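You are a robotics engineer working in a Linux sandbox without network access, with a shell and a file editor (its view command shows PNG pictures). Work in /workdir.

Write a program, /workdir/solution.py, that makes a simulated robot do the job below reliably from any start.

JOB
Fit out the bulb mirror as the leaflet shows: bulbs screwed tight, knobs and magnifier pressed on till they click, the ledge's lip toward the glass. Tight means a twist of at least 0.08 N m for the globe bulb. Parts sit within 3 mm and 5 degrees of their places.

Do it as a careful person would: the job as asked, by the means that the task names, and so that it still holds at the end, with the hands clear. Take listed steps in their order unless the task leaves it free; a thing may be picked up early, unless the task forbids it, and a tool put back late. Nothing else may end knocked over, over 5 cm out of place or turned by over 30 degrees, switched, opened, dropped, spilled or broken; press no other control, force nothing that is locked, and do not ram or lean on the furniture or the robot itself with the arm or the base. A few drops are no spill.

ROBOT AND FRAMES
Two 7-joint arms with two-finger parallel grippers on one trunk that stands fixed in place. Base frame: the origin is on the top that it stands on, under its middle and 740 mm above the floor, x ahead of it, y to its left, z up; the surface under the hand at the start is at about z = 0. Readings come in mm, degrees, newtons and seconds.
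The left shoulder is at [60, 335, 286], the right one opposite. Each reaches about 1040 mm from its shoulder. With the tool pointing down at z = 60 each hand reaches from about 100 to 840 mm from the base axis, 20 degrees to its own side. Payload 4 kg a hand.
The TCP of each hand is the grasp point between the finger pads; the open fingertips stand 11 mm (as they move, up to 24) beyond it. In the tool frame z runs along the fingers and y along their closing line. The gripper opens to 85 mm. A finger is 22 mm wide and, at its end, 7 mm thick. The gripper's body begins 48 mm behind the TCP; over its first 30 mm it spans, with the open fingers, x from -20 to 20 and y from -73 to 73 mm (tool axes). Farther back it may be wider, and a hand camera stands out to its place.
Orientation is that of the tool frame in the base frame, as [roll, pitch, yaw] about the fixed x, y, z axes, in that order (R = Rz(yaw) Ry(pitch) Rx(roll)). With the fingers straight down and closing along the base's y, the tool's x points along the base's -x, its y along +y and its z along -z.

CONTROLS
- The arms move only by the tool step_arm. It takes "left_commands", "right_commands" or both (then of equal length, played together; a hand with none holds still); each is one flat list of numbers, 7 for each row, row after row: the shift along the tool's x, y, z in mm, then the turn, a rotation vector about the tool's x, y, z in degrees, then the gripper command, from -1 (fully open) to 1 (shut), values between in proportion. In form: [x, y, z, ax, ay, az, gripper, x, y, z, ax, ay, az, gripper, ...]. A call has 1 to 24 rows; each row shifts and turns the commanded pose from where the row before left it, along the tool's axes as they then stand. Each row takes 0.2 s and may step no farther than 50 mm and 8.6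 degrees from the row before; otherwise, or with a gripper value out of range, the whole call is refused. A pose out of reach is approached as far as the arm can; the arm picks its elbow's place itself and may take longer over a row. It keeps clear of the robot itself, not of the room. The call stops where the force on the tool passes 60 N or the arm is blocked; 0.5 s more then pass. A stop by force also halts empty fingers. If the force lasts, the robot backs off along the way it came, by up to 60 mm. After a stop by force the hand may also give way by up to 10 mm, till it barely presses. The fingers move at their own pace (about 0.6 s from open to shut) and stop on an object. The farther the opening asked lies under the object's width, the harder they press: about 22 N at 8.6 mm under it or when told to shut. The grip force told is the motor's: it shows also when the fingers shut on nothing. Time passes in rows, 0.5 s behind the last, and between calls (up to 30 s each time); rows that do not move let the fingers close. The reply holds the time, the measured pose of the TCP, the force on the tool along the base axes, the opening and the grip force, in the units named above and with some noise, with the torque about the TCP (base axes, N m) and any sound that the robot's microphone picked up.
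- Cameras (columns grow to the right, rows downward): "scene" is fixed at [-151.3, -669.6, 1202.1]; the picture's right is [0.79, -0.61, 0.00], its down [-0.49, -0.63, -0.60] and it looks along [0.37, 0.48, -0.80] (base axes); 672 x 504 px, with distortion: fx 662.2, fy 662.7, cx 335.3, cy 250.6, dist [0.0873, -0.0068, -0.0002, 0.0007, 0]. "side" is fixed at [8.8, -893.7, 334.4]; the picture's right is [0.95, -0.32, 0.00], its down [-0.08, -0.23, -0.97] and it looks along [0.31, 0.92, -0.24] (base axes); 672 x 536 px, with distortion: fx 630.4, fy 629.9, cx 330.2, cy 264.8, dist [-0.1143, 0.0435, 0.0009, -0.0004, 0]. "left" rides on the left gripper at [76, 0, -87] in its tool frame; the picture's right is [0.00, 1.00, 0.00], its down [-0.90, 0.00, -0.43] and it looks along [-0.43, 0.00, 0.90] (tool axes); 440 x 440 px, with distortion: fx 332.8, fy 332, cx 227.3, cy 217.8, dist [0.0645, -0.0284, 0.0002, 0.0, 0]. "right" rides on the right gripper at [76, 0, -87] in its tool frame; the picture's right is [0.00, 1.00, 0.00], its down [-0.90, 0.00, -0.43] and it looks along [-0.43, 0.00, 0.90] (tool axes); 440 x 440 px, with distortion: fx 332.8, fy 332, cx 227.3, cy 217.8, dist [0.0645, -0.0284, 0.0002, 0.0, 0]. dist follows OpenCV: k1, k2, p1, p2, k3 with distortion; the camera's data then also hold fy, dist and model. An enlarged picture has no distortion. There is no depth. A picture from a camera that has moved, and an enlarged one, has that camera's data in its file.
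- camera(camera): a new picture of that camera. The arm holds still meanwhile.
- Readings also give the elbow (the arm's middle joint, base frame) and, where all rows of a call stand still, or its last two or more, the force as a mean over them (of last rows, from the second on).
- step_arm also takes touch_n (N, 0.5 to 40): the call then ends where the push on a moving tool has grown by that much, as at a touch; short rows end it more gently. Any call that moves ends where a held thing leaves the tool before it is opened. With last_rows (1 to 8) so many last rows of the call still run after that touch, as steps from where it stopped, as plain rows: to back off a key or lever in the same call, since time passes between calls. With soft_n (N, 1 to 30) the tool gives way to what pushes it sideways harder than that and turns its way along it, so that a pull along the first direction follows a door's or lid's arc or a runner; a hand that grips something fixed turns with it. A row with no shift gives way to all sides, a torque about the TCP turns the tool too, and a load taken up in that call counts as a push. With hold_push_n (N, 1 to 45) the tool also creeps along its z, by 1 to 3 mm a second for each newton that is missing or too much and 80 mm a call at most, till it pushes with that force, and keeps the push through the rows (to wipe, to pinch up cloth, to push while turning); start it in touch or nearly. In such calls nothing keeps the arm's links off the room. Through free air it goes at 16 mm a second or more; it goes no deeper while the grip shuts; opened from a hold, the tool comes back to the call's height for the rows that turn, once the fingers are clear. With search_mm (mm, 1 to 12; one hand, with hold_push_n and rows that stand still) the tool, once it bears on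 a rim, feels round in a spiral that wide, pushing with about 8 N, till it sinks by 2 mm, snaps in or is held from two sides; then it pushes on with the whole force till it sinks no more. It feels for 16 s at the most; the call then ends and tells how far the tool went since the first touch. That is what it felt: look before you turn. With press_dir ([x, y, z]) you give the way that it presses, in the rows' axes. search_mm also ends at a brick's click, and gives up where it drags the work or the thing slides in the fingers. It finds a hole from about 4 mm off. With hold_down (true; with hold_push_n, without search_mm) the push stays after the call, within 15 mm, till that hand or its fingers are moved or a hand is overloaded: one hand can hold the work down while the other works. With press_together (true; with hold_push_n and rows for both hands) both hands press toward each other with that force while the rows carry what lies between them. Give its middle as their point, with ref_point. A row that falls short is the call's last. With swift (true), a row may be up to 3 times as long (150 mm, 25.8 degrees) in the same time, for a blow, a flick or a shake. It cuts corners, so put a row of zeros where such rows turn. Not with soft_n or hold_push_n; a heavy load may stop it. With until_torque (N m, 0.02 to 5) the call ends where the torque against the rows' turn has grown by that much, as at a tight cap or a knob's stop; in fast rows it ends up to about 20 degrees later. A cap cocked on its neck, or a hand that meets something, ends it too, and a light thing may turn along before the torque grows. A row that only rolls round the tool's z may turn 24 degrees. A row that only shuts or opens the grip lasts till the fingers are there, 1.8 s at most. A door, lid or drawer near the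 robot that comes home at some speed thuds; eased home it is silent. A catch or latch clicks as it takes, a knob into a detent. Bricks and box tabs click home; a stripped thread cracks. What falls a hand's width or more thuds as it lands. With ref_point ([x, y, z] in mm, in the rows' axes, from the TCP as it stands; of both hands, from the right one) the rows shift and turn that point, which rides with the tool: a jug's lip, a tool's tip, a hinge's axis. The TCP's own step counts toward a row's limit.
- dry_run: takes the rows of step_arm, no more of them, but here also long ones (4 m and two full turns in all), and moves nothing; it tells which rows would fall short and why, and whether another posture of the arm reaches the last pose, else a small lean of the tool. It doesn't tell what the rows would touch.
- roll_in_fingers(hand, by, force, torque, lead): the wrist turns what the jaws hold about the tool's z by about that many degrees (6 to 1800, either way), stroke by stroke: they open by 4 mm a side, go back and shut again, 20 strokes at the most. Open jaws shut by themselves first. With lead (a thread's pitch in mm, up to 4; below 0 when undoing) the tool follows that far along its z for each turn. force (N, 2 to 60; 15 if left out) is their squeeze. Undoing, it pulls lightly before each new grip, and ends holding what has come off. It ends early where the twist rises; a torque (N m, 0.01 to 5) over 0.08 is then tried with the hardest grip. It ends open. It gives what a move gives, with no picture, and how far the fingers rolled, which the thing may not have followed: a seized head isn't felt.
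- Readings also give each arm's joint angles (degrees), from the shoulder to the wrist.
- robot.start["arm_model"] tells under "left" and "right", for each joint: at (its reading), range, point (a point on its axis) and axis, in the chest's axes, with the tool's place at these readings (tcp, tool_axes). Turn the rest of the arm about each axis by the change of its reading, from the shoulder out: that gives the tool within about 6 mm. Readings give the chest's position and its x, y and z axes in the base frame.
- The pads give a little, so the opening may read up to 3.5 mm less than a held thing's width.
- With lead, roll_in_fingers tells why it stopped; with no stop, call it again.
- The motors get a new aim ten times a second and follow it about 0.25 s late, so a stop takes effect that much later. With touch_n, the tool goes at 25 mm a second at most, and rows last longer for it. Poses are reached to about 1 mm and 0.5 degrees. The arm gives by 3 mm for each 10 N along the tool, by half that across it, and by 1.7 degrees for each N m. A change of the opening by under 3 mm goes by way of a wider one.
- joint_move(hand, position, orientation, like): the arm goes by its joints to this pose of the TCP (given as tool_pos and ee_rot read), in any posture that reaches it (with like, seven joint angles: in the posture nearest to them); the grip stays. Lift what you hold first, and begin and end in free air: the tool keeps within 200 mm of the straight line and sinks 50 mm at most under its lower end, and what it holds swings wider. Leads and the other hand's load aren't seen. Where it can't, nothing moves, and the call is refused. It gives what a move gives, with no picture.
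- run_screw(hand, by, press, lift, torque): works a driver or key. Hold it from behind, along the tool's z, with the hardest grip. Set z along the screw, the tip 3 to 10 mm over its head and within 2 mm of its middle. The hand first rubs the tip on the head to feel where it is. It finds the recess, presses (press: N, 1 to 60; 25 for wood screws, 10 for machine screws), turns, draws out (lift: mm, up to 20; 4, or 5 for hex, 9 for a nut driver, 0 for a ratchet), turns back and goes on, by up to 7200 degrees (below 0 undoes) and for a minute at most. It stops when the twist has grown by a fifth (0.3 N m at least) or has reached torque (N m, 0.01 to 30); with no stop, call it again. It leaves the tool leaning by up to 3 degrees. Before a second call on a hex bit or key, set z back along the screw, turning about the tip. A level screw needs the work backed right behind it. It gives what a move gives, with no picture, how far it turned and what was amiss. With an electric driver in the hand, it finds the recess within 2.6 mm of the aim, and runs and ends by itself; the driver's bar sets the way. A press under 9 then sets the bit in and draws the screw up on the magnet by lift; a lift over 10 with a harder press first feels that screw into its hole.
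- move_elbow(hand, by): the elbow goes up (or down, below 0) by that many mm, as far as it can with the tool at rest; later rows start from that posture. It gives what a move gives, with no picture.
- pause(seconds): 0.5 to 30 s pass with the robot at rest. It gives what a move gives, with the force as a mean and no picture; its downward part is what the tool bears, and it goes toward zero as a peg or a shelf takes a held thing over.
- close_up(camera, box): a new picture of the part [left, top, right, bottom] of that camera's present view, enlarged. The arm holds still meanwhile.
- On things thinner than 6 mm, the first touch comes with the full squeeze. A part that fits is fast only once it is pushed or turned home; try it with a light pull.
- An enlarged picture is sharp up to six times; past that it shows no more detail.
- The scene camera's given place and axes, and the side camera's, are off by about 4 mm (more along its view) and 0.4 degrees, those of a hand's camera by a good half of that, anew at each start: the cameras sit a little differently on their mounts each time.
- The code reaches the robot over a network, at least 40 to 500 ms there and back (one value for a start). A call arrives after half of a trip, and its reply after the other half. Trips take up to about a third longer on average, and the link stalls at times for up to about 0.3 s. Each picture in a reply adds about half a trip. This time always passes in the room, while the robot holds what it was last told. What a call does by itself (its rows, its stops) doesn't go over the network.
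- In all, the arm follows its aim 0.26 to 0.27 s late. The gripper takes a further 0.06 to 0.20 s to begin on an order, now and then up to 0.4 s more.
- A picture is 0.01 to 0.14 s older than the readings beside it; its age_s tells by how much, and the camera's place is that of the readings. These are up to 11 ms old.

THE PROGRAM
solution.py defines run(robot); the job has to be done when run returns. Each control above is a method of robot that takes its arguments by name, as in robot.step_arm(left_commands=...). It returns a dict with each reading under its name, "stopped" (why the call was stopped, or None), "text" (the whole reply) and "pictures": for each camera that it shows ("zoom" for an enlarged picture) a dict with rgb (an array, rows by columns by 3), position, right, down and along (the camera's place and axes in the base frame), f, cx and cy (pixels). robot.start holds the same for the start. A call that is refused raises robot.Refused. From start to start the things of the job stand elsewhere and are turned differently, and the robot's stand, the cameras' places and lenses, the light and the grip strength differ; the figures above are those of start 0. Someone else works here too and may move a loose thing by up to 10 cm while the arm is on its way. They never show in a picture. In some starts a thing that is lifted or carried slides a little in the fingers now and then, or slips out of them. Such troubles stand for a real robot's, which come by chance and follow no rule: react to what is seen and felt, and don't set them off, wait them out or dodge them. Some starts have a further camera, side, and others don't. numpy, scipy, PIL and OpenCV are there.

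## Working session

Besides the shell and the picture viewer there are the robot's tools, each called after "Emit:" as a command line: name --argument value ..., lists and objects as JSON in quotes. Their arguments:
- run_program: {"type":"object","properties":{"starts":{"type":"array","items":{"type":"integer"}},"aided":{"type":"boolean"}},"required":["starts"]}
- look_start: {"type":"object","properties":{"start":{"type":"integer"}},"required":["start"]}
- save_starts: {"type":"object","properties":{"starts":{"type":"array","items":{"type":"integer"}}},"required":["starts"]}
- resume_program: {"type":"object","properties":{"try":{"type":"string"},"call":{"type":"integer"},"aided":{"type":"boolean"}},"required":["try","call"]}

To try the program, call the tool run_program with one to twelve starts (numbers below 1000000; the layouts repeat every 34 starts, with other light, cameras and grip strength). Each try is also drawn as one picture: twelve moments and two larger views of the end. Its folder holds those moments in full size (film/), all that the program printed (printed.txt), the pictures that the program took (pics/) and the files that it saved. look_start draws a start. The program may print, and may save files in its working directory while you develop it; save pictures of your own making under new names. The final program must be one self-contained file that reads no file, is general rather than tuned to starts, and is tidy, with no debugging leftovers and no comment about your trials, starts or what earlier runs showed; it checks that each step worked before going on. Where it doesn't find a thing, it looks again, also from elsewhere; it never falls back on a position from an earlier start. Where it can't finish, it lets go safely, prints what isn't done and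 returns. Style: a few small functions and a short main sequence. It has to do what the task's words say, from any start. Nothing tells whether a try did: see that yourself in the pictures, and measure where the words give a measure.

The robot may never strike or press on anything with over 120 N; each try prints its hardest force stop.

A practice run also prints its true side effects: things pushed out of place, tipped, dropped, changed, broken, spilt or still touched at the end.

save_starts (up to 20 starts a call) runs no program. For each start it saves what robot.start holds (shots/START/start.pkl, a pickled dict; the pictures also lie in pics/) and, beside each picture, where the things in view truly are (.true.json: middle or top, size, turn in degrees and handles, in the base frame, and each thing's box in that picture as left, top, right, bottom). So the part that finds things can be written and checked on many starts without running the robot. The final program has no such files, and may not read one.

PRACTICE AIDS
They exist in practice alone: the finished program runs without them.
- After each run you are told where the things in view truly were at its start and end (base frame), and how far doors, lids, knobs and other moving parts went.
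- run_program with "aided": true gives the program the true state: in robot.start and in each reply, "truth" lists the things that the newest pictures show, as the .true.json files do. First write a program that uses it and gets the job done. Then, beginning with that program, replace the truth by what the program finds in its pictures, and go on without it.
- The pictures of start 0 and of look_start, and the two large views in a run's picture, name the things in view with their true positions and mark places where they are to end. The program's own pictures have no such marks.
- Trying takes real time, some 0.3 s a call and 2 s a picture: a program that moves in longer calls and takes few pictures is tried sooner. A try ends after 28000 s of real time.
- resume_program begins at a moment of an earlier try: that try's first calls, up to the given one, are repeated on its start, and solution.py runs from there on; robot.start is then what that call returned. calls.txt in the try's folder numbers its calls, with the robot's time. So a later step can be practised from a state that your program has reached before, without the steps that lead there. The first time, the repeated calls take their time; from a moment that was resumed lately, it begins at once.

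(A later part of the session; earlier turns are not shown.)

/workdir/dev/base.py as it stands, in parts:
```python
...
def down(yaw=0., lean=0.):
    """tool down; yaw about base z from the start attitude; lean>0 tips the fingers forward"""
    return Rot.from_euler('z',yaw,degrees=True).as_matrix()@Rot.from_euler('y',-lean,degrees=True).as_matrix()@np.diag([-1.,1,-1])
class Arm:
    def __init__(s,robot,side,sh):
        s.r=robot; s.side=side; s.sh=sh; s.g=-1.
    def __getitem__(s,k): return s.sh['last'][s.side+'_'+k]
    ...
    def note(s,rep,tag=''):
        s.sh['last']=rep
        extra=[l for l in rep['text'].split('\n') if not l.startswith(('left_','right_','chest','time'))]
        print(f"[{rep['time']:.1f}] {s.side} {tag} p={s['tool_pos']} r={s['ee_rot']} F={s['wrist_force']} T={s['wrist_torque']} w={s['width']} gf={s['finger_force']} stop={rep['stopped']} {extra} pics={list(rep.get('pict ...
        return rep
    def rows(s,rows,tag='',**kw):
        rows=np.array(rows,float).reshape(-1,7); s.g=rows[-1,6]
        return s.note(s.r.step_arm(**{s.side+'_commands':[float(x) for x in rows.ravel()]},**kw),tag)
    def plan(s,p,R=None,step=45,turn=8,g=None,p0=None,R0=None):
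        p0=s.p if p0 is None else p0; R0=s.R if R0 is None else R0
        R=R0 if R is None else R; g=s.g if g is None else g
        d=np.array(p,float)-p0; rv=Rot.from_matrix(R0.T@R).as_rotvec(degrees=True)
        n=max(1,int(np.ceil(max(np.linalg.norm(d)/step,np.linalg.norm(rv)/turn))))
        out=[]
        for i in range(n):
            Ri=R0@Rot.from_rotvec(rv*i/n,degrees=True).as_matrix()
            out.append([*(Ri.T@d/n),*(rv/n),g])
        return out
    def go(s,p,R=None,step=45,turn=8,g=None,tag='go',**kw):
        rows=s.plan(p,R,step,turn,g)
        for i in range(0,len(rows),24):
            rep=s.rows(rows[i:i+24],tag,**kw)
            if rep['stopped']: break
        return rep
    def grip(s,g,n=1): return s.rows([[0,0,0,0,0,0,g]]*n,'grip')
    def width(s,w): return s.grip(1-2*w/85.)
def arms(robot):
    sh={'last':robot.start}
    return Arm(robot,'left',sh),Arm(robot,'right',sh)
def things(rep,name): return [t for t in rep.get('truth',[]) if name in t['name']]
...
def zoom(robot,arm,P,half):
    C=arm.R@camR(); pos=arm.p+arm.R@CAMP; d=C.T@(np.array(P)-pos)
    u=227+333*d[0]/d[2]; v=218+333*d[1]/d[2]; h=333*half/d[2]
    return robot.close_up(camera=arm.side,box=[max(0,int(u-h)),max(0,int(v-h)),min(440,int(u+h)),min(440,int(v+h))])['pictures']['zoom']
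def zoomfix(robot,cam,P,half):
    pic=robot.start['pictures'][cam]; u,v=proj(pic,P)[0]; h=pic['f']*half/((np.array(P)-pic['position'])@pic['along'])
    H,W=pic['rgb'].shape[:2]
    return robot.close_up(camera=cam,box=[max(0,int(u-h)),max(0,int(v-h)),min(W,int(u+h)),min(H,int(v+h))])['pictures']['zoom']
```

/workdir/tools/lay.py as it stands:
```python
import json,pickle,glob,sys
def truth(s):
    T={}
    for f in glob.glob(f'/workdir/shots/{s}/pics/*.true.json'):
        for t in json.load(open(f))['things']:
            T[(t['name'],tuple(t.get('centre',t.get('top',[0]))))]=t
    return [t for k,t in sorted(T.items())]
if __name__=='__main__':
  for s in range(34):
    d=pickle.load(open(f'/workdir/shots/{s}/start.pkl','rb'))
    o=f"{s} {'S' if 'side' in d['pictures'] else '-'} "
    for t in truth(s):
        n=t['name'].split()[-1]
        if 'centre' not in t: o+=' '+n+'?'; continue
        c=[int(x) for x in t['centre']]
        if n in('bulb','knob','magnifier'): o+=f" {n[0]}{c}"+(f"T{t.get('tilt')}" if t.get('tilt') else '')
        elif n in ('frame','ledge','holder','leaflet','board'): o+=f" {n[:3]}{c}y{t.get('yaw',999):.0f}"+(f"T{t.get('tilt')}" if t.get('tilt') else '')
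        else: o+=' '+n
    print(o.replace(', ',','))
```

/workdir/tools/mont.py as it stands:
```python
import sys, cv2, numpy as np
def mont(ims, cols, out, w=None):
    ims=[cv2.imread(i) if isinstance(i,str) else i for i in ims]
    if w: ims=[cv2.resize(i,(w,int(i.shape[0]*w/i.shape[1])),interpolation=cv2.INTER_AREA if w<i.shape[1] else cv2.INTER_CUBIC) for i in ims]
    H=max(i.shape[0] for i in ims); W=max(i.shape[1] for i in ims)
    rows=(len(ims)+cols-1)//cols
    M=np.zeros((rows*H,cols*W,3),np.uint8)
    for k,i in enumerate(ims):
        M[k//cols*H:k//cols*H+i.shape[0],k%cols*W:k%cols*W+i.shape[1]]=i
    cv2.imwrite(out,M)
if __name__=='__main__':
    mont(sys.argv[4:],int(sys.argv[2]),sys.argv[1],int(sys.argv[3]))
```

```bash
cd /workdir; head -17 runs/005_start4/printed.txt | cut -c1-110; cat > tools/grid.py <<'E'
import json,cv2,numpy as np,glob,sys
sys.path.insert(0,'/workdir/tools')
from mont import mont
def load(f):
    p=json.load(open(f[:-4]+'.json')); p={k:(np.array(v) if isinstance(v,list) else v) for k,v in p.items()}
    p['bgr']=cv2.imread(f); p['rgb']=p['bgr'][...,::-1].copy(); return p
def proj(pic,P):
    d=np.asarray(P,float)-pic['position']; z=d@pic['along']
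    return np.stack([pic['cx']+pic['f']*(d@pic['right'])/z,pic['cy']+pic['f']*(d@pic['down'])/z],-1)
def ortho(p,o,ex,ey,xr,yr,s,step=10,lab=2,gain=1.):
    """rectify plane; x to the right, y upward"""
    xs=np.arange(xr[0],xr[1],1/s); ys=np.arange(yr[1],yr[0],-1/s)
    X,Y=np.meshgrid(xs,ys); P=np.array(o)+X[...,None]*np.array(ex)+Y[...,None]*np.array(ey)
    uv=proj(p,P).astype(np.float32); im=cv2.remap(p['bgr'],uv[...,0],uv[...,1],cv2.INTER_CUBIC)
    im=(255*(im/255.)**(1/gain)).astype(np.uint8); g=im.copy()
    for x in range(int(np.ceil(xr[0]/step))*step,int(xr[1]),step):
        u=int(round((x-xr[0])*s)); cv2.line(g,(u,0),(u,9999),(0,255,0) if x%(step*lab) else (0,0,255),1)
    for y in range(int(np.ceil(yr[0]/step))*step,int(yr[1]),step):
        v=int(round((yr[1]-y)*s)); cv2.line(g,(0,v),(9999,v),(0,255,0) if y%(step*lab) else (0,0,255),1)
    im=cv2.addWeighted(im,.75,g,.25,0)
    for x in range(int(np.ceil(xr[0]/step/lab))*step*lab,int(xr[1]),step*lab): cv2.putText(im,str(x),(int((x-xr[0])*s)-8,12),0,.38,(255,0,0),1)
    for y in range(int(np.ceil(yr[0]/step/lab))*step*lab,int(yr[1]),step*lab): cv2.putText(im,str(y),(0,int((yr[1]-y)*s)+4),0,.38,(255,0,0),1)
    return im
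E
python3 - <<'E'
import sys; sys.path.insert(0,'/workdir/tools')
from grid import *
fs=sorted(glob.glob('/workdir/runs/005_start4/pics/*zoom.png'))
ims=[ortho(load(f),[350,-200,250],[-1,0,0],[0,0,1],(-115,115),(-35,200),2.6,gain=1.8) for f in fs[:5]]
ims.append(ortho(load(fs[5]),[350,-200,250],[-1,0,0],[0,0,1],(-200,200),(-30,370),1.5,20,gain=1.5))
mont(ims,3,'/workdir/v/a.png')
E
```

```text
[1.4] right go p=[350.2, -200.4, 250.7] r=[-179.9, 0.4, 179.9] F=[0.6, -0.2, 0.0] T=[-0.04, -0.04, 0.01] w=85.
[2.2] right zero p=[350.9, -199.7, 250.3] r=[180.0, 0.1, -180.0] F=[-0.1, -0.4, 0.2] T=[0.0, 0.0, -0.01] w=85.
[3.0] right zero p=[350.8, -199.8, 250.3] r=[180.0, 0.1, -180.0] F=[1.2, -0.1, -0.2] T=[0.03, 0.01, 0.0] w=85.
[3.8] right zero p=[350.8, -199.8, 250.3] r=[180.0, 0.1, -180.0] F=[0.5, 0.1, 0.0] T=[-0.01, -0.04, 0.03] w=85
[4.6] right again p=[349.2, -200.1, 250.4] r=[180.0, 0.1, -180.0] F=[0.9, 0.2, -0.1] T=[0.0, 0.0, -0.04] w=85.
[5.7] right again p=[350.8, -199.9, 249.3] r=[180.0, 0.1, -180.0] F=[-0.2, -0.4, 0.3] T=[-0.01, -0.01, -0.04] 
[6.5] right again p=[349.4, -200.3, 249.4] r=[179.7, -0.3, -180.0] F=[0.2, -0.8, 0.3] T=[-0.01, -0.03, 0.0] w=
[7.3] right again p=[349.7, -199.8, 250.5] r=[-179.6, -0.2, 180.0] F=[-1.4, 0.4, 0.0] T=[0.0, 0.02, -0.03] w=8
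[8.1] right +.5x p=[349.6, -199.9, 250.4] r=[-179.6, -0.2, 180.0] F=[-0.3, 0.9, 0.6] T=[-0.02, 0.0, -0.01] w=8
[8.9] right +.5x p=[348.4, -199.4, 250.3] r=[-179.6, -0.2, 180.0] F=[-0.1, 0.3, 0.3] T=[0.02, -0.02, -0.02] w=
[9.7] right +.5x p=[348.5, -199.5, 250.4] r=[-179.6, -0.2, 180.0] F=[-0.1, 1.0, 0.4] T=[-0.01, 0.07, 0.01] w=8
[10.5] right +.5z p=[348.5, -199.5, 250.4] r=[-179.6, -0.2, 180.0] F=[0.2, 0.0, -0.7] T=[-0.01, 0.05, -0.06] w
[11.3] right +.5z p=[348.8, -199.6, 249.1] r=[-179.6, -0.2, 180.0] F=[-0.2, 0.0, 0.5] T=[-0.02, -0.01, 0.02] w
[12.1] right +.5z p=[348.8, -199.5, 249.2] r=[-179.6, -0.2, 180.0] F=[-0.1, 0.7, -0.4] T=[0.0, -0.01, -0.02] w
[14.6] right pause p=[348.8, -199.5, 249.2] r=[-179.6, -0.2, 180.0] F=[1.1, -0.4, -0.2] T=[-0.01, -0.01, 0.03]
[15.4] right go p=[349.3, -201.0, 250.2] r=[179.9, 0.1, -180.0] F=[0.8, 1.0, 0.8] T=[0.02, 0.0, -0.01] w=85.0 
[18.8] left go p=[350.9, 200.1, 329.2] r=[-180.0, 0.4, 89.9] F=[-0.9, 0.2, 0.8] T=[0.0, 0.0, 0.0] w=85.5 gf=0.
```

View /workdir/v/a.png

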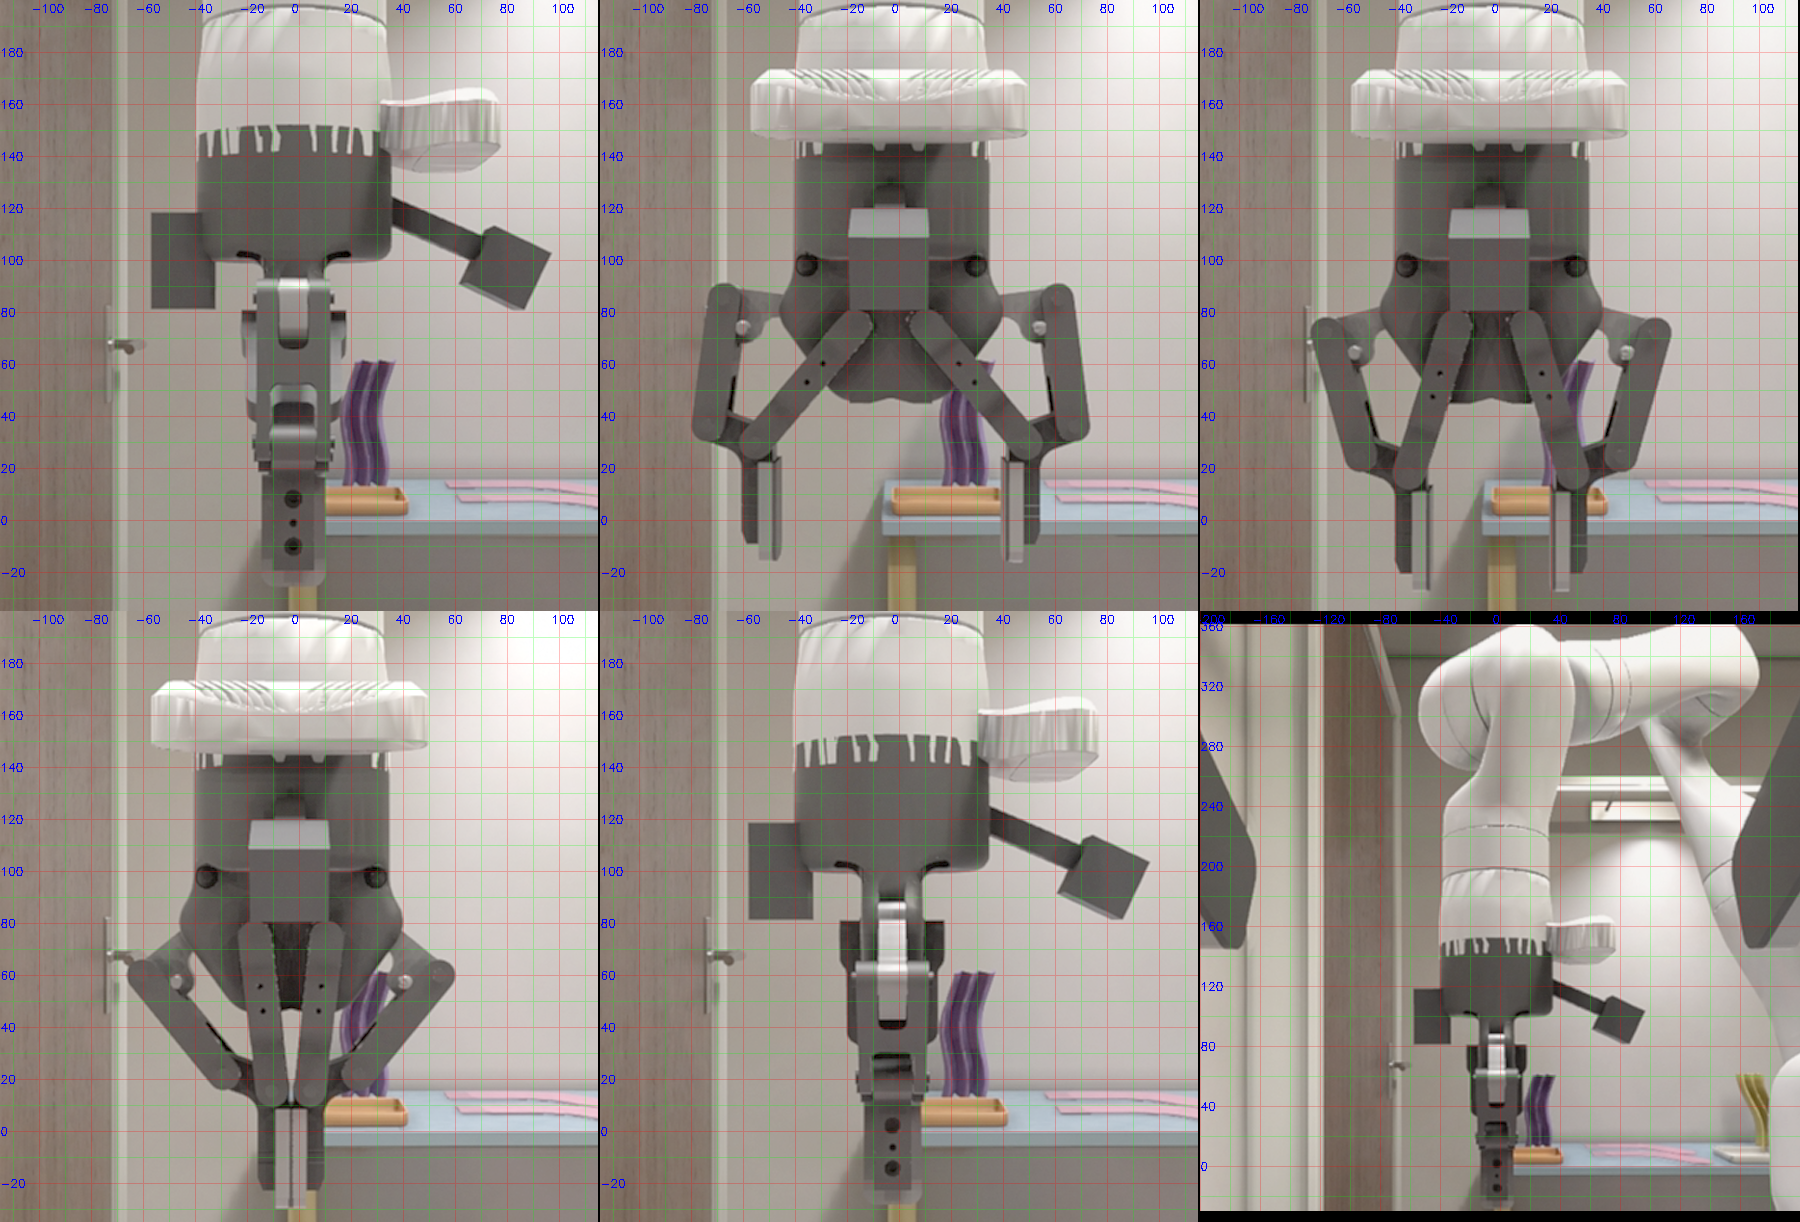

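```bash
cd /workdir
python3 - <<'E'
import sys; sys.path.insert(0,'/workdir/tools')
from grid import *
from scipy.optimize import least_squares
fs=sorted(glob.glob('/workdir/runs/004_start4/pics/*zoom.png')); P=[load(f) for f in fs]
o=np.array([363,-95,0.]); ex=np.array([0,-1.,0]); ey=np.array([1.,0,0])
cv2.imwrite('/workdir/v/a.png',ortho(P[0],o+[0,0,36],ex,ey,(-170,170),(-145,135),3.2))
def ray(p,u,v):
    d=p['along']+p['right']*(u-p['cx'])/p['f']+p['down']*(v-p['cy'])/p['f']; return d/np.linalg.norm(d)
def tri(*obs):
    A=np.zeros((3,3)); b=np.zeros(3)
    for i,u,v in obs:
        u=(u%380)*440/380; v=(v%380)*440/380
        d=ray(P[i],u,v); M=np.eye(3)-np.outer(d,d); A+=M; b+=M@P[i]['position']
    X=np.linalg.solve(A,b); return X,[round(float(np.linalg.norm(np.cross(X-P[i]['position'],ray(P[i],(u%380)*440/380,(v%380)*440/380)))),1) for i,u,v in obs]
np.set_printoptions(precision=1,suppress=True)
for n,ob in dict(washer=[(3,1341.5,191),(4,1712,174)],pin=[(3,1341.5,168),(4,1711,226)],mw=[(5,200.5,621),(6,540,598)],mp=[(5,200.5,614),(6,539,645)],sock=[(7,957,589),(8,1316,608)],
   mag=[(11,576,939),(12,956,966)],knob=[(13,1341,935),(14,1718,982)],bulb=[(17,953.5,1318),(18,1336,1365)],
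   slotA=[(1,437,174),(2,990,68)],slotA2=[(1,437,196),(2,967,65)],slotB=[(1,714,175),(2,938,294)],
   lipA=[(9,1557,604),(10,314,845)],lipB=[(9,1823,683),(10,264,1066)],tabA=[(9,1617,455),(10,118,801)],tabB=[(9,1865,524),(10,103,1028)],
   railA=[(15,58,1293),(16,486,1218)],railA2=[(15,58,1354),(16,445,1267)],railB=[(15,294,1293),(16,666,1350)]).items():
    X,e=tri(*ob); print(n,X,e,'local',np.array([(X-o)@ex,(X-o)@ey]))
E
```

```text
washer [ 252.9 -169.9   37.4] [0.8, 0.8] local [  74.9 -110.1]
pin [ 253.  -170.    49.2] [0.8, 0.8] local [  75. -110.]
mw [ 427.3 -150.1   40.9] [0.4, 0.4] local [55.1 64.3]
mp [ 427.  -150.1   51.6] [0.5, 0.5] local [55.1 64. ]
sock [ 367.1 -220.2   42.3] [0.4, 0.4] local [125.2   4.1]
mag [ 320.9 -311.4   22.5] [0.3, 0.3] local [216.4 -42.1]
knob [ 332.3 -454.3   24.2] [0.3, 0.3] local [359.3 -30.7]
bulb [321.8  99.6  56.3] [0.3, 0.3] local [-194.6  -41.2]
slotA [ 249.6 -131.5   35.9] [0.7, 0.7] local [  36.5 -113.4]
slotA2 [ 255.3 -131.4   35.8] [0.5, 0.5] local [  36.4 -107.7]
slotB [249.6 -58.   35.6] [0.8, 0.8] local [ -37.  -113.4]
lipA [ 242.2 -423.   -53.1] [29.0, 29.0] local [ 328.  -120.8]
lipB [ 251.9 -369.3   78. ] [11.2, 11.2] local [ 274.3 -111.1]
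tabA [ 176.5 -410.   -85.3] [27.7, 27.7] local [ 315.  -186.5]
tabB [ 220.8 -358.9   71.9] [9.4, 9.4] local [ 263.9 -142.2]
railA [ 452.8 -426.7    8.2] [0.3, 0.3] local [331.7  89.8]
railA2 [ 469.4 -426.6    9.9] [0.0, 0.0] local [331.6 106.4]
railB [ 453.2 -364.5    7.7] [0.6, 0.6] local [269.5  90.2]
```

View /workdir/v/a.png

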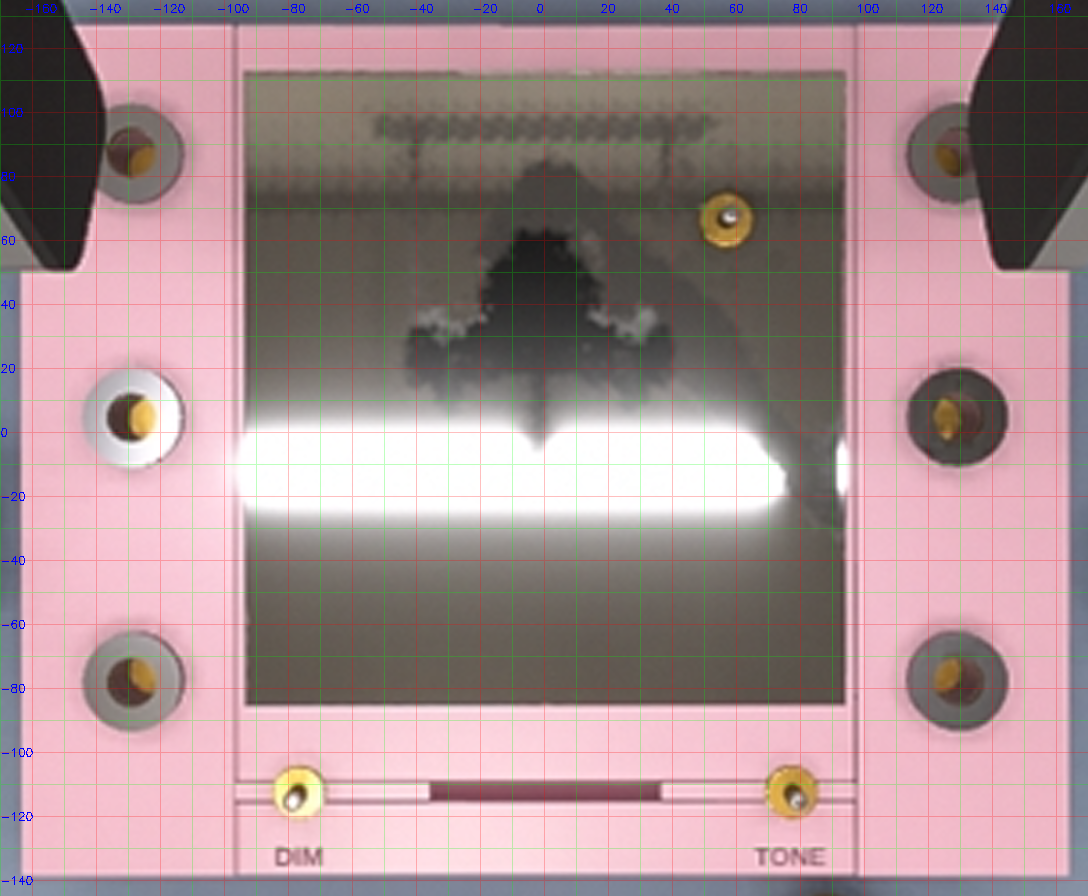

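```bash
cd /workdir; python3 - <<'E'
s=open('dev/base.py').read()
s=s.replace("s.r=robot; s.side=side; s.sh=sh; s.g=-1.","s.r=robot; s.side=side; s.sh=sh; s.g=-1. if sh['last'][side+'_width']>80 else 1.; s.sync()\n    def sync(s): s.cp=s.p; s.cR=s.R")
s=s.replace("""        return s.note(s.r.step_arm(**{s.side+'_commands':[float(x) for x in rows.ravel()]},**kw),tag)
""","""        rep=s.note(s.r.step_arm(**{s.side+'_commands':[float(x) for x in rows.ravel()]},**kw),tag)
        for r in rows: s.cp=s.cp+s.cR@r[:3]; s.cR=s.cR@Rot.from_rotvec(r[3:6],degrees=True).as_matrix()
        if rep['stopped'] or 'hold_push_n' in kw or 'soft_n' in kw or np.linalg.norm(s.cp-s.p)>5: s.sync()
        return rep
    def call(s,name,**kw):
        rep=s.note(getattr(s.r,name)(hand=s.side,**kw),name); s.sync(); return rep
""")
s=s.replace("p0=s.p if p0 is None else p0; R0=s.R if R0 is None else R0","p0=s.cp if p0 is None else p0; R0=s.cR if R0 is None else R0")
s=s.replace("if not l.startswith(('left_','right_','chest','time'))]","if not l.startswith(('left_','right_','chest','time')) and 'joints allow' not in l]")
s=s.replace(""" stop={rep['stopped']} {extra} pics={list(rep.get('pictures',{}))}")""",""" {rep['stopped'] or ''} {extra or ''}".replace(', ',','))""")
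s+='''
def tell(robot,name,near=None,cam='scene'):
    r=robot.camera(camera=cam)
    for t in things(r,name):
        if near is None or np.linalg.norm(np.array(t['centre'][:2])-near[:2])<60: print('   TRUTH',t['name'],t['centre'],t.get('yaw'),t.get('tilt'),t.get('foot_top_z'))
Z=np.array([0,0,1.])
'''
open('dev/base.py','w').write(s)
E
cat > dev/e4.py <<'E'
def run(robot):
    L,R=arms(robot)
    L.go([350,450,330])
    loc=lambda x,y,z: np.array([363+y,-95-x,z])
    def press(src,w,dst,zt,off,push,search):
        R.go([*src[:2],120],down(0),g=1-2*(w+25)/85); R.go(src); R.grip(1); R.go([*src[:2],110]); 
        R.go([*dst[:2],110]); R.go([dst[0]+off[0],dst[1]+off[1],zt+18])
        robot.camera(camera='right')
        R.go([dst[0]+off[0],dst[1]+off[1],zt-5],touch_n=3,step=3)
        R.rows([[0,0,0,0,0,0,1]]*4,'push',hold_push_n=push,**search)
        R.note(robot.pause(seconds=0.5))
        R.rows([[0,0,0,0,0,0,1]]*8,'push2',hold_push_n=push+15)
        R.rows([[0,0,-3,0,0,0,1]],'pull')
        R.width(w+20); R.go([*dst[:2],160]); R.grip(-1)
        tell(robot,'knob' if w<40 else 'magni',dst,'right')
    press([333,-454,32.5],28,loc(75,-110,0),65.5,(0,0),15,{})
    press([322,-311,28],54,loc(55,65,0),63,(2,0),15,dict(search_mm=4))
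    R.go([400,-300,250])
    for src,dst,off,tq in (([333,322],loc(-125,85,0),(0,0),0.12),([400,314],loc(-125,5,0),(2,0),0.07)):
        L.go([*src,160],down(0),g=-0.5); L.go([*src,65]); L.grip(1); L.go([*src,160]); L.go([*dst[:2],160])
        L.go([dst[0]+off[0],dst[1]+off[1],110]); robot.camera(camera='left')
        L.go([dst[0]+off[0],dst[1]+off[1],70],touch_n=3,step=3)
        L.rows([[0,0,0,0,0,0,1]]*4,'push',hold_push_n=8,search_mm=4)
        tell(robot,'bulb',dst,'left')
        for i in range(3):
            L.call('roll_in_fingers',by=360,force=15,torque=tq,lead=2.8)
            tell(robot,'globe',dst,'left')
        L.g=-0.5;L.go([*dst[:2],160])
    tell(robot,'frame')
E
cat dev/base.py dev/e4.py > solution.py
```

```text
(no output)
```

Emit:
run_program --starts '[4]' --aided true

```text
start 4: the program ran to its end; ended at 313 s after 69 calls; force stops 0; side effects: none; picture: runs/006_start4/film.png
truly, at the start (base frame, mm): bulb mirror frame middle [358.0, -95.0, 29.0], turned -90.0 degrees; phone ledge middle [224.0, -388.0, 13.0], turned 73.0 degrees; globe bulb middle [333.0, 322.0, 41.0], turned -93.0 degrees; globe bulb middle [400.0, 314.0, 41.0], turned 17.0 degrees; globe bulb middle [323.0, 100.0, 41.0], turned 5.0 degrees; globe bulb middle [470.0, 299.0, 41.0], turned 78.0 degrees; globe bulb middle [228.0, 300.0, 41.0], turned -91.0 degrees; globe bulb middle [212.0, 169.0, 41.0], turned -25.0 degrees; dimmer knob middle [333.0, -454.0, 16.0], turned -122.0 degrees; dimmer knob middle [196.0, -189.0, 16.0], turned 133.0 degrees; round magnifier middle [322.0, -311.0, 15.0], turned 12.0 degrees; bulb mirror leaflet middle [643.0, -95.0, 133.0], turned -90.0 degrees; bulb holder middle [363.0, 195.0, 17.0],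 turned -90.0 degrees; blue work board middle [363.0, -95.0, 8.0], turned -90.0 degrees; dressing table light button middle [738.0, -530.0, 363.0], slid to -0.0 (shut 0.0, open 3.0)
truly, at the end (base frame, mm): bulb mirror frame middle [358.0, -94.0, 29.0], turned -90.0 degrees; phone ledge middle [224.0, -388.0, 13.0], turned 73.0 degrees; globe bulb middle [448.0, 30.0, 60.0], turned -88.0 degrees; globe bulb middle [368.0, 30.0, 60.0], turned 32.0 degrees; globe bulb middle [323.0, 100.0, 41.0], turned 5.0 degrees; globe bulb middle [470.0, 299.0, 41.0], turned 78.0 degrees; globe bulb middle [228.0, 300.0, 41.0], turned -91.0 degrees; globe bulb middle [212.0, 169.0, 41.0], turned -25.0 degrees; dimmer knob middle [254.0, -169.0, 52.0], turned -121.0 degrees; dimmer knob middle [196.0, -189.0, 16.0], turned 133.0 degrees; round magnifier middle [428.0, -150.0, 51.0], turned 12.0 degrees; blue work board middle [363.0, -95.0, 8.0], turned -90.0 degrees; bulb holder middle [363.0, 195.0, 17.0], turned -90.0 degrees; bulb mirror leaflet middle [643.0, -95.0, 133.0], turned -90.0 degrees; dressing table light button middle [738.0, -530.0, 363.0], slid to -0.0 (shut 0.0, open 3.0)
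truly, parts that move: dressing table light button slides from 0 (shut) to 3 (open) mm: -0 at the start, -0 to -0 on the way, -0 at the end
 F=[-0.8,0.3,-0.2] T=[-0.05,-0.02,-0.02] w=64.5 gf=0.0  
[188.2] left go p=[395.9,314.3,65.6] r=[179.9,-0.4,-179.6] F=[-0.6,-0.5,-0.7] T=[0.0,-0.01,0.0] w=64.5 gf=0.0  
[189.9] left grip p=[395.9,314.1,66.4] r=[179.8,-0.3,-179.7] F=[0.0,-0.3,-0.1] T=[0.03,0.03,-0.03] w=38.0 gf=33.3  
[191.1] left go p=[396.6,313.5,159.7] r=[179.9,-0.3,-179.6] F=[-0.6,0.1,-1.2] T=[-0.04,0.06,-0.02] w=38.0 gf=33.7  
[193.9] left go p=[367.8,29.5,160.4] r=[-180.0,0.0,179.9] F=[0.8,0.3,0.2] T=[-0.01,-0.01,0.03] w=38.0 gf=34.2  
[194.9] left go p=[370.4,29.7,111.0] r=[179.9,0.1,179.9] F=[-0.3,-0.6,0.5] T=[-0.03,0.0,0.02] w=38.0 gf=34.1  
[196.4] left go p=[370.2,29.2,104.2] r=[-180.0,0.0,179.9] F=[0.5,-0.2,1.2] T=[-0.02,0.0,-0.02] w=38.0 gf=33.5 stopped in row 4 (left hand): the force on the tool changed by as much as was asked; the commanded pose now lies on the row's line,as far along as the tool got ["stopped in row 4 (left hand): the force on the tool changed by as much as was asked; the commanded pose now lies on the row's line,as far along as the tool got"]
[201.3] left push p=[364.8,30.3,92.8] r=[179.5,-1.2,-179.7] F=[0.5,0.4,0.1] T=[-0.02,0.0,0.02] w=38.0 gf=34.2 stopped in row 4 (left hand): it sank and bears again,or is held from two sides; the commanded pose is now the measured one ['the left tool went since the first touch: [-5.4,0.8,-11.2]','stopped in row 4 (left hand): it sank and bears again,or is held from two sides; the commanded pose is now the measured one']
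   TRUTH globe bulb [368.0, 30.0, 68.0] 17.0 0 [33.0, 103.0]
[235.7] left roll_in_fingers p=[368.6,30.4,90.4] r=[179.6,-1.3,-179.8] F=[0.2,-0.5,0.3] T=[-0.01,-0.02,0.01] w=56.6 gf=0.0  ['fingers rolled: 360.0','strokes: 3']
   TRUTH globe bulb [368.0, 30.0, 65.0] 15.0 0 [30.0, 100.0]
[269.6] left roll_in_fingers p=[368.3,30.3,87.6] r=[179.6,-1.2,-179.7] F=[-0.4,-0.7,-0.2] T=[-0.03,0.02,0.02] w=55.4 gf=0.1  ['fingers rolled: 360.0','strokes: 3']
   TRUTH globe bulb [368.0, 30.0, 62.0] 15.0 0 [27.0, 98.0]
[312.2] left roll_in_fingers p=[368.7,30.4,84.8] r=[178.6,0.3,-102.2] F=[0.7,0.5,1.1] T=[-0.03,0.0,-0.01] w=55.4 gf=0.1 the twist at the wrist rose to the torque asked for ['fingers rolled: 322.0','strokes: 4','stopped: the twist at the wrist rose to the torque asked for']
   TRUTH globe bulb [368.0, 30.0, 60.0] 32.0 0 [24.0, 95.0]
[313.3] left go p=[367.4,30.4,160.0] r=[178.7,0.3,-102.2] F=[0.3,0.6,0.7] T=[0.03,0.0,0.03] w=63.5 gf=0.0  
   TRUTH bulb mirror frame [358.0, -94.0, 29.0] -90.0 0 [6.0, 52.0]
```

```bash
cd /workdir; cat $(ls -d runs/* | tail -1)/printed.txt | cut -c1-330
```

```text
[3.9] left go p=[349.2,448.8,329.6] r=[-179.7,0.2,-180.0] F=[0.5,0.7,0.1] T=[-0.04,0.0,0.01] w=85.5 gf=0.1  
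[6.3] right go p=[333.1,-452.4,118.7] r=[179.9,0.1,180.0] F=[-0.1,-0.3,0.2] T=[0.0,0.0,-0.02] w=53.2 gf=0.0  
[7.5] right go p=[333.8,-453.3,30.2] r=[179.9,0.0,180.0] F=[0.1,-0.1,0.2] T=[0.02,0.01,0.03] w=53.2 gf=0.1  
[9.2] right grip p=[334.0,-453.8,30.0] r=[-180.0,0.0,180.0] F=[0.2,0.0,-0.2] T=[-0.04,0.03,0.0] w=27.0 gf=33.8  
[10.2] right go p=[333.4,-453.1,109.5] r=[179.9,0.0,180.0] F=[-1.3,-0.4,-0.6] T=[0.02,-0.04,0.0] w=27.0 gf=34.1  
[12.3] right go p=[253.6,-169.8,109.9] r=[-180.0,0.0,-179.9] F=[-0.1,0.7,-0.1] T=[0.05,0.0,-0.01] w=27.0 gf=33.4  
[13.2] right go p=[254.4,-169.2,82.5] r=[-180.0,0.1,180.0] F=[-0.1,0.3,-0.7] T=[0.0,0.01,0.04] w=27.0 gf=33.8  
[14.8] right go p=[253.2,-169.1,74.3] r=[-180.0,0.1,-179.9] F=[-0.4,-0.7,0.1] T=[-0.01,0.04,0.03] w=27.0 gf=33.4 stopped in row 5 (right hand): the force on the tool changed by as much as was asked; the commanded pose now lies on the row's line,as far along as the tool got ["stopped in row 5 (right hand): the force on the tool c
[16.2] right push p=[254.3,-169.5,67.1] r=[-179.9,0.3,179.9] F=[4.5,-3.2,1.8] T=[-0.03,-0.07,0.0] w=27.0 gf=33.5  
[17.3] right  p=[254.3,-169.5,66.9] r=[-179.9,0.3,179.9] F=[5.0,-2.6,1.6] T=[0.0,-0.14,0.01] w=27.0 gf=33.7  
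[19.5] right push2 p=[254.3,-169.5,63.7] r=[-179.9,0.5,179.8] F=[2.4,-6.1,27.8] T=[-0.03,-0.04,-0.05] w=27.0 gf=33.4  ['heard: snap']
[20.3] right pull p=[254.3,-169.6,63.7] r=[-180.0,0.5,179.8] F=[3.8,-4.3,16.5] T=[-0.09,-0.06,0.03] w=27.0 gf=33.5  
[21.9] right grip p=[254.2,-169.6,63.7] r=[-180.0,0.5,179.8] F=[0.7,0.2,0.4] T=[0.0,0.02,0.01] w=48.5 gf=0.1  
[23.2] right go p=[251.5,-169.5,150.4] r=[179.7,0.1,179.8] F=[0.0,1.2,0.0] T=[0.0,-0.03,0.0] w=48.5 gf=0.0  
[24.4] right grip p=[251.5,-169.8,150.7] r=[179.7,0.0,179.8] F=[0.2,-0.5,0.0] T=[0.01,-0.02,0.05] w=85.3 gf=0.1  
   TRUTH dimmer knob [254.0, -170.0, 52.0] -121.0 0 [42.0, 62.0]
[26.1] right go p=[321.7,-310.5,121.8] r=[-180.0,-0.1,-180.0] F=[-0.2,-0.2,-0.7] T=[0.0,0.02,0.02] w=79.2 gf=0.1  
[27.3] right go p=[322.9,-311.4,29.0] r=[-179.9,-0.1,-180.0] F=[0.4,-0.2,-0.5] T=[0.03,0.0,0.05] w=79.2 gf=0.2  
[29.0] right grip p=[323.2,-311.5,29.4] r=[-179.9,0.0,-179.9] F=[0.6,1.1,0.5] T=[0.0,0.0,-0.02] w=52.4 gf=33.5  
[30.1] right go p=[323.9,-310.7,111.1] r=[-179.9,-0.1,-180.0] F=[-0.6,-0.3,-0.4] T=[0.01,-0.02,-0.04] w=52.4 gf=32.9  
[31.9] right go p=[430.2,-147.9,111.3] r=[-179.9,0.0,-179.9] F=[-0.4,-0.1,0.2] T=[0.0,-0.02,0.02] w=52.4 gf=33.4  
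[32.7] right go p=[432.0,-147.7,82.1] r=[-179.8,0.0,-179.8] F=[-0.5,-0.5,-0.6] T=[0.02,0.02,0.03] w=52.4 gf=33.2  
[34.4] right go p=[430.5,-149.2,74.3] r=[-179.9,-0.1,-180.0] F=[1.2,0.8,0.4] T=[0.03,-0.01,-0.04] w=52.4 gf=34.0 stopped in row 5 (right hand): the force on the tool changed by as much as was asked; the commanded pose now lies on the row's line,as far along as the tool got ["stopped in row 5 (right hand): the force on the tool c
[37.0] right push p=[428.6,-149.6,65.3] r=[-179.9,-0.1,-179.8] F=[-0.4,0.4,1.4] T=[-0.03,0.02,0.01] w=52.4 gf=33.6 stopped in row 4 (right hand): it sank and bears again,or is held from two sides; the commanded pose is now the measured one ['the right tool went since the first touch: [-0.7,-0.2,-7.6]','heard: snap','stopped in r
[38.1] right  p=[428.6,-149.6,65.3] r=[-179.9,-0.1,-179.8] F=[-0.4,-0.4,0.2] T=[0.02,0.04,-0.01] w=52.4 gf=33.7  
[40.3] right push2 p=[428.6,-149.5,65.3] r=[-179.9,0.1,-179.9] F=[-4.6,-3.4,28.3] T=[-0.02,0.16,-0.06] w=52.4 gf=33.3  
[41.1] right pull p=[428.6,-149.5,65.3] r=[-179.9,0.1,-179.8] F=[-4.5,-2.4,22.0] T=[-0.04,0.14,-0.04] w=52.4 gf=33.9  
[42.8] right grip p=[428.7,-149.6,65.3] r=[-179.9,0.1,-179.8] F=[0.9,-0.2,0.5] T=[0.0,0.0,-0.01] w=74.0 gf=0.0  
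[44.1] right go p=[429.1,-149.7,147.3] r=[-179.9,0.2,-179.9] F=[-0.2,-0.6,0.2] T=[-0.03,-0.03,-0.01] w=74.0 gf=0.1  
[45.1] right grip p=[429.6,-148.9,146.9] r=[-179.9,0.1,-179.9] F=[-0.4,-0.5,0.6] T=[0.0,0.0,0.02] w=84.8 gf=0.0  
   TRUTH round magnifier [428.0, -150.0, 51.0] 12.0 0 [42.0, 60.0]
[46.9] right go p=[399.8,-300.0,250.5] r=[-180.0,0.3,-179.9] F=[0.5,-0.4,-0.6] T=[0.01,0.0,0.02] w=84.8 gf=0.2  
[48.5] left go p=[333.3,318.9,161.0] r=[179.8,-0.2,-179.9] F=[-0.3,0.3,1.1] T=[-0.01,0.04,-0.04] w=64.6 gf=0.0  
[49.7] left go p=[332.1,321.5,63.9] r=[-179.9,-0.2,180.0] F=[-0.1,-1.6,0.2] T=[0.03,0.0,0.02] w=64.6 gf=0.0  
[51.4] left grip p=[332.1,321.5,64.3] r=[180.0,-0.1,180.0] F=[-0.3,-0.7,-0.2] T=[0.01,0.0,0.01] w=39.2 gf=33.7  
[52.6] left go p=[332.2,320.3,159.9] r=[180.0,-0.1,180.0] F=[-0.1,-0.2,-1.2] T=[0.0,0.01,0.02] w=39.2 gf=33.9  
[54.6] left go p=[448.7,30.5,160.4] r=[179.9,-0.1,-180.0] F=[-0.1,-0.4,-0.5] T=[-0.02,-0.01,0.01] w=39.2 gf=33.9  
[55.6] left go p=[448.9,29.8,108.8] r=[180.0,0.0,-180.0] F=[-0.2,-0.8,-0.2] T=[-0.01,-0.01,0.0] w=39.2 gf=33.6  
[57.9] left go p=[447.4,30.2,91.0] r=[179.9,0.0,-180.0] F=[1.6,2.6,-0.1] T=[0.01,-0.02,-0.02] w=39.2 gf=33.6 stopped in row 8 (left hand): the force on the tool changed by as much as was asked; the commanded pose now lies on the row's line,as far along as the tool got ["stopped in row 8 (left hand): the force on the tool changed
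[75.1] left push p=[447.3,30.3,90.7] r=[179.6,0.4,-178.1] F=[4.3,-8.9,1.8] T=[0.09,-0.08,-0.04] w=39.2 gf=33.1  ['the left tool went since the first touch: [-0.1,0.1,-0.3]']
   TRUTH globe bulb [448.0, 30.0, 68.0] -92.0 0 [33.0, 103.0]
[108.7] left roll_in_fingers p=[447.6,31.2,89.0] r=[179.1,-0.1,-177.5] F=[-0.7,0.1,-0.5] T=[-0.01,0.02,-0.01] w=57.5 gf=0.0  ['fingers rolled: 360.0','strokes: 3']
   TRUTH globe bulb [448.0, 30.0, 65.0] -92.0 0 [30.0, 100.0]
[141.6] left roll_in_fingers p=[447.4,30.7,86.9] r=[179.0,0.2,-177.7] F=[0.4,-0.8,-0.7] T=[0.01,0.03,-0.01] w=57.5 gf=0.1  ['fingers rolled: 360.0','strokes: 3']
   TRUTH globe bulb [448.0, 30.0, 62.0] -92.0 0 [27.0, 98.0]
[183.4] left roll_in_fingers p=[448.1,30.2,85.5] r=[179.8,0.8,-112.5] F=[-0.3,-0.7,-0.5] T=[0.01,0.0,-0.04] w=57.5 gf=0.1 the twist at the wrist rose to the torque asked for ['fingers rolled: 323.0','strokes: 4','stopped: the twist at the wrist rose to the torque asked for']
   TRUTH globe bulb [448.0, 30.0, 60.0] -88.0 0 [24.0, 95.0]
[184.6] left go p=[448.5,29.9,160.2] r=[179.9,0.8,-112.5] F=[-0.8,0.4,-0.2] T=[-0.04,0.02,0.03] w=64.5 gf=0.1  
[187.0] left go p=[398.3,314.2,160.7] r=[180.0,-0.2,-179.8] F=[-0.8,0.3,-0.2] T=[-0.05,-0.02,-0.02] w=64.5 gf=0.0  
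[188.2] left go p=[395.9,314.3,65.6] r=[179.9,-0.4,-179.6] F=[-0.6,-0.5,-0.7] T=[0.0,-0.01,0.0] w=64.5 gf=0.0  
[189.9] left grip p=[395.9,314.1,66.4] r=[179.8,-0.3,-179.7] F=[0.0,-0.3,-0.1] T=[0.03,0.03,-0.03] w=38.0 gf=33.3  
[191.1] left go p=[396.6,313.5,159.7] r=[179.9,-0.3,-179.6] F=[-0.6,0.1,-1.2] T=[-0.04,0.06,-0.02] w=38.0 gf=33.7  
[193.9] left go p=[367.8,29.5,160.4] r=[-180.0,0.0,179.9] F=[0.8,0.3,0.2] T=[-0.01,-0.01,0.03] w=38.0 gf=34.2  
[194.9] left go p=[370.4,29.7,111.0] r=[179.9,0.1,179.9] F=[-0.3,-0.6,0.5] T=[-0.03,0.0,0.02] w=38.0 gf=34.1  
[196.4] left go p=[370.2,29.2,104.2] r=[-180.0,0.0,179.9] F=[0.5,-0.2,1.2] T=[-0.02,0.0,-0.02] w=38.0 gf=33.5 stopped in row 4 (left hand): the force on the tool changed by as much as was asked; the commanded pose now lies on the row's line,as far along as the tool got ["stopped in row 4 (left hand): the force on the tool change
[201.3] left push p=[364.8,30.3,92.8] r=[179.5,-1.2,-179.7] F=[0.5,0.4,0.1] T=[-0.02,0.0,0.02] w=38.0 gf=34.2 stopped in row 4 (left hand): it sank and bears again,or is held from two sides; the commanded pose is now the measured one ['the left tool went since the first touch: [-5.4,0.8,-11.2]','stopped in row 4 (left hand): it 
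   TRUTH globe bulb [368.0, 30.0, 68.0] 17.0 0 [33.0, 103.0]
[235.7] left roll_in_fingers p=[368.6,30.4,90.4] r=[179.6,-1.3,-179.8] F=[0.2,-0.5,0.3] T=[-0.01,-0.02,0.01] w=56.6 gf=0.0  ['fingers rolled: 360.0','strokes: 3']
   TRUTH globe bulb [368.0, 30.0, 65.0] 15.0 0 [30.0, 100.0]
[269.6] left roll_in_fingers p=[368.3,30.3,87.6] r=[179.6,-1.2,-179.7] F=[-0.4,-0.7,-0.2] T=[-0.03,0.02,0.02] w=55.4 gf=0.1  ['fingers rolled: 360.0','strokes: 3']
   TRUTH globe bulb [368.0, 30.0, 62.0] 15.0 0 [27.0, 98.0]
[312.2] left roll_in_fingers p=[368.7,30.4,84.8] r=[178.6,0.3,-102.2] F=[0.7,0.5,1.1] T=[-0.03,0.0,-0.01] w=55.4 gf=0.1 the twist at the wrist rose to the torque asked for ['fingers rolled: 322.0','strokes: 4','stopped: the twist at the wrist rose to the torque asked for']
   TRUTH globe bulb [368.0, 30.0, 60.0] 32.0 0 [24.0, 95.0]
[313.3] left go p=[367.4,30.4,160.0] r=[178.7,0.3,-102.2] F=[0.3,0.6,0.7] T=[0.03,0.0,0.03] w=63.5 gf=0.0  
   TRUTH bulb mirror frame [358.0, -94.0, 29.0] -90.0 0 [6.0, 52.0]
```

```bash
cd /workdir
python3 - <<'E'
s=open('dev/base.py').read()
s=s.replace("""{rep['stopped'] or ''} {extra or ''}\"""","""{[e[:110] for e in extra] or ''}\"""")
open('dev/base.py','w').write(s)
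E
cat > dev/e5.py <<'E'
import time
def ext(w): return 11+57.15*(np.sqrt(1-(w/114.3-.089)**2)-.756)
def fr(y,z): return np.array([np.cross(y,z),y,z]).T
def run(robot):
    L,R=arms(robot); t0=time.time()
    L.go([350,450,330])
    loc=lambda x,y,z: np.array([363+y,-95-x,z])
    R.go([430,-330,100],down(0))
    for w in (85,70,39,0):
        R.width(w); R.go([430,-330,36]); R.go([430,-330,10],touch_n=3,step=1.5); print('ext',ext(w),R.p[2]-6); R.go([430,-330,45])
    R.grip(-1)
    u=np.array([.292,.956,0]); n=Z; w=np.cross(u,n); c=np.array([224,-388,13.]); Ro=np.array([u,n,w]).T
    a=np.radians(18); z=-np.cos(a)*n-np.sin(a)*w; Rt=fr(u,z); tip=c+13*w+(-7+1+11*np.sin(a))*n; p=tip-ext(70)*z
    R.go([430,-330,150]); R.go(p+120*Z,Rt); R.go(p+15*Z); R.go(p,step=5); R.grip(1); Rin=R.R.T@Ro; pin=R.R.T@(c-R.p)
    R.go(p+150*Z); robot.camera(camera='right'); tell(robot,'ledge',None,'right')
    s=np.radians(45-9)
    w2=np.array([0,np.sin(s),np.cos(s)]); n2=np.array([0,-np.cos(s),np.sin(s)]); u2=np.cross(n2,w2); Ro2=np.array([u2,n2,w2]).T; c2=np.array([400,0,200.])
    Rt=Ro2@Rin.T; R.go([400,-200,220]); R.go(c2-Rt@pin,Rt)
    Ro2=R.R@Rin; c2=R.p+R.R@pin; u2,n2,w2=Ro2.T
    Rl=fr(-n2,-w2); pl=c2+w2*(23-20+ext(14))
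    L.go(pl+w2*100,Rl,g=1-2*34/85); robot.camera(camera='left'); robot.camera(camera='scene')
    L.go(pl+w2*30); L.go(pl,step=5,touch_n=5); robot.camera(camera='left'); robot.camera(camera='right'); zoomfix(robot,'scene',c2,120)
    L.grip(1); Rin=L.R.T@Ro2; pin=L.R.T@(c2-L.p); R.note(R.sh['last']); R.grip(-1); R.go(R.cp-R.cR[:,2]*80); R.go([350,-400,300],down(0))
    tell(robot,'ledge',None,'left')
    Ro3=np.array([[0,-1.,0],[1,0,0],[0,0,1]]).T; c3=loc(0,-110+4.5,38+23); Rt=Ro3@Rin.T; p=c3-Rt@pin
    print(Rt,pin)
    L.go(p+60*Z,Rt); L.go(p+6*Z); tell(robot,'ledge',None,'left')
    L.go(p-30*Z,touch_n=4,step=2); tell(robot,'ledge',None,'left')
    L.rows([[0,0,0,0,0,0,1]]*10,'push',hold_push_n=10); L.rows([[0,0,0,0,0,0,1]]*10,'push',hold_push_n=20); tell(robot,'ledge',None,'left')
    L.width(34); L.go(L.cp+80*Z); tell(robot,'ledge',None,'left')
    print('real',time.time()-t0)
    src,dst=[333,322],loc(-125,85,0)
    L.go([*dst[:2],180],down(0))
    L.go([*src,160],down(0),g=-0.5); L.go([*src,65]); L.grip(1); L.go([*src,160]); L.go([*dst[:2],160])
    L.go([*dst[:2],110]); L.go([*dst[:2],70],touch_n=3,step=3)
    L.call('roll_in_fingers',by=1400,force=15,torque=0.05,lead=2.8); tell(robot,'globe',dst,'left')
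    print('real',time.time()-t0)
    L.grip(1)
    for i in range(24):
        L.rows([[0,0,0,0,0,3,1]]+[[0,0,0,0,0,0,1]]*6,'tw')
        if i%4==3: tell(robot,'globe',dst,'left')
    L.width(60); L.go(L.cp+80*Z); tell(robot,'frame')
E
cat dev/base.py dev/e5.py > solution.py
```

```text
(no output)
```

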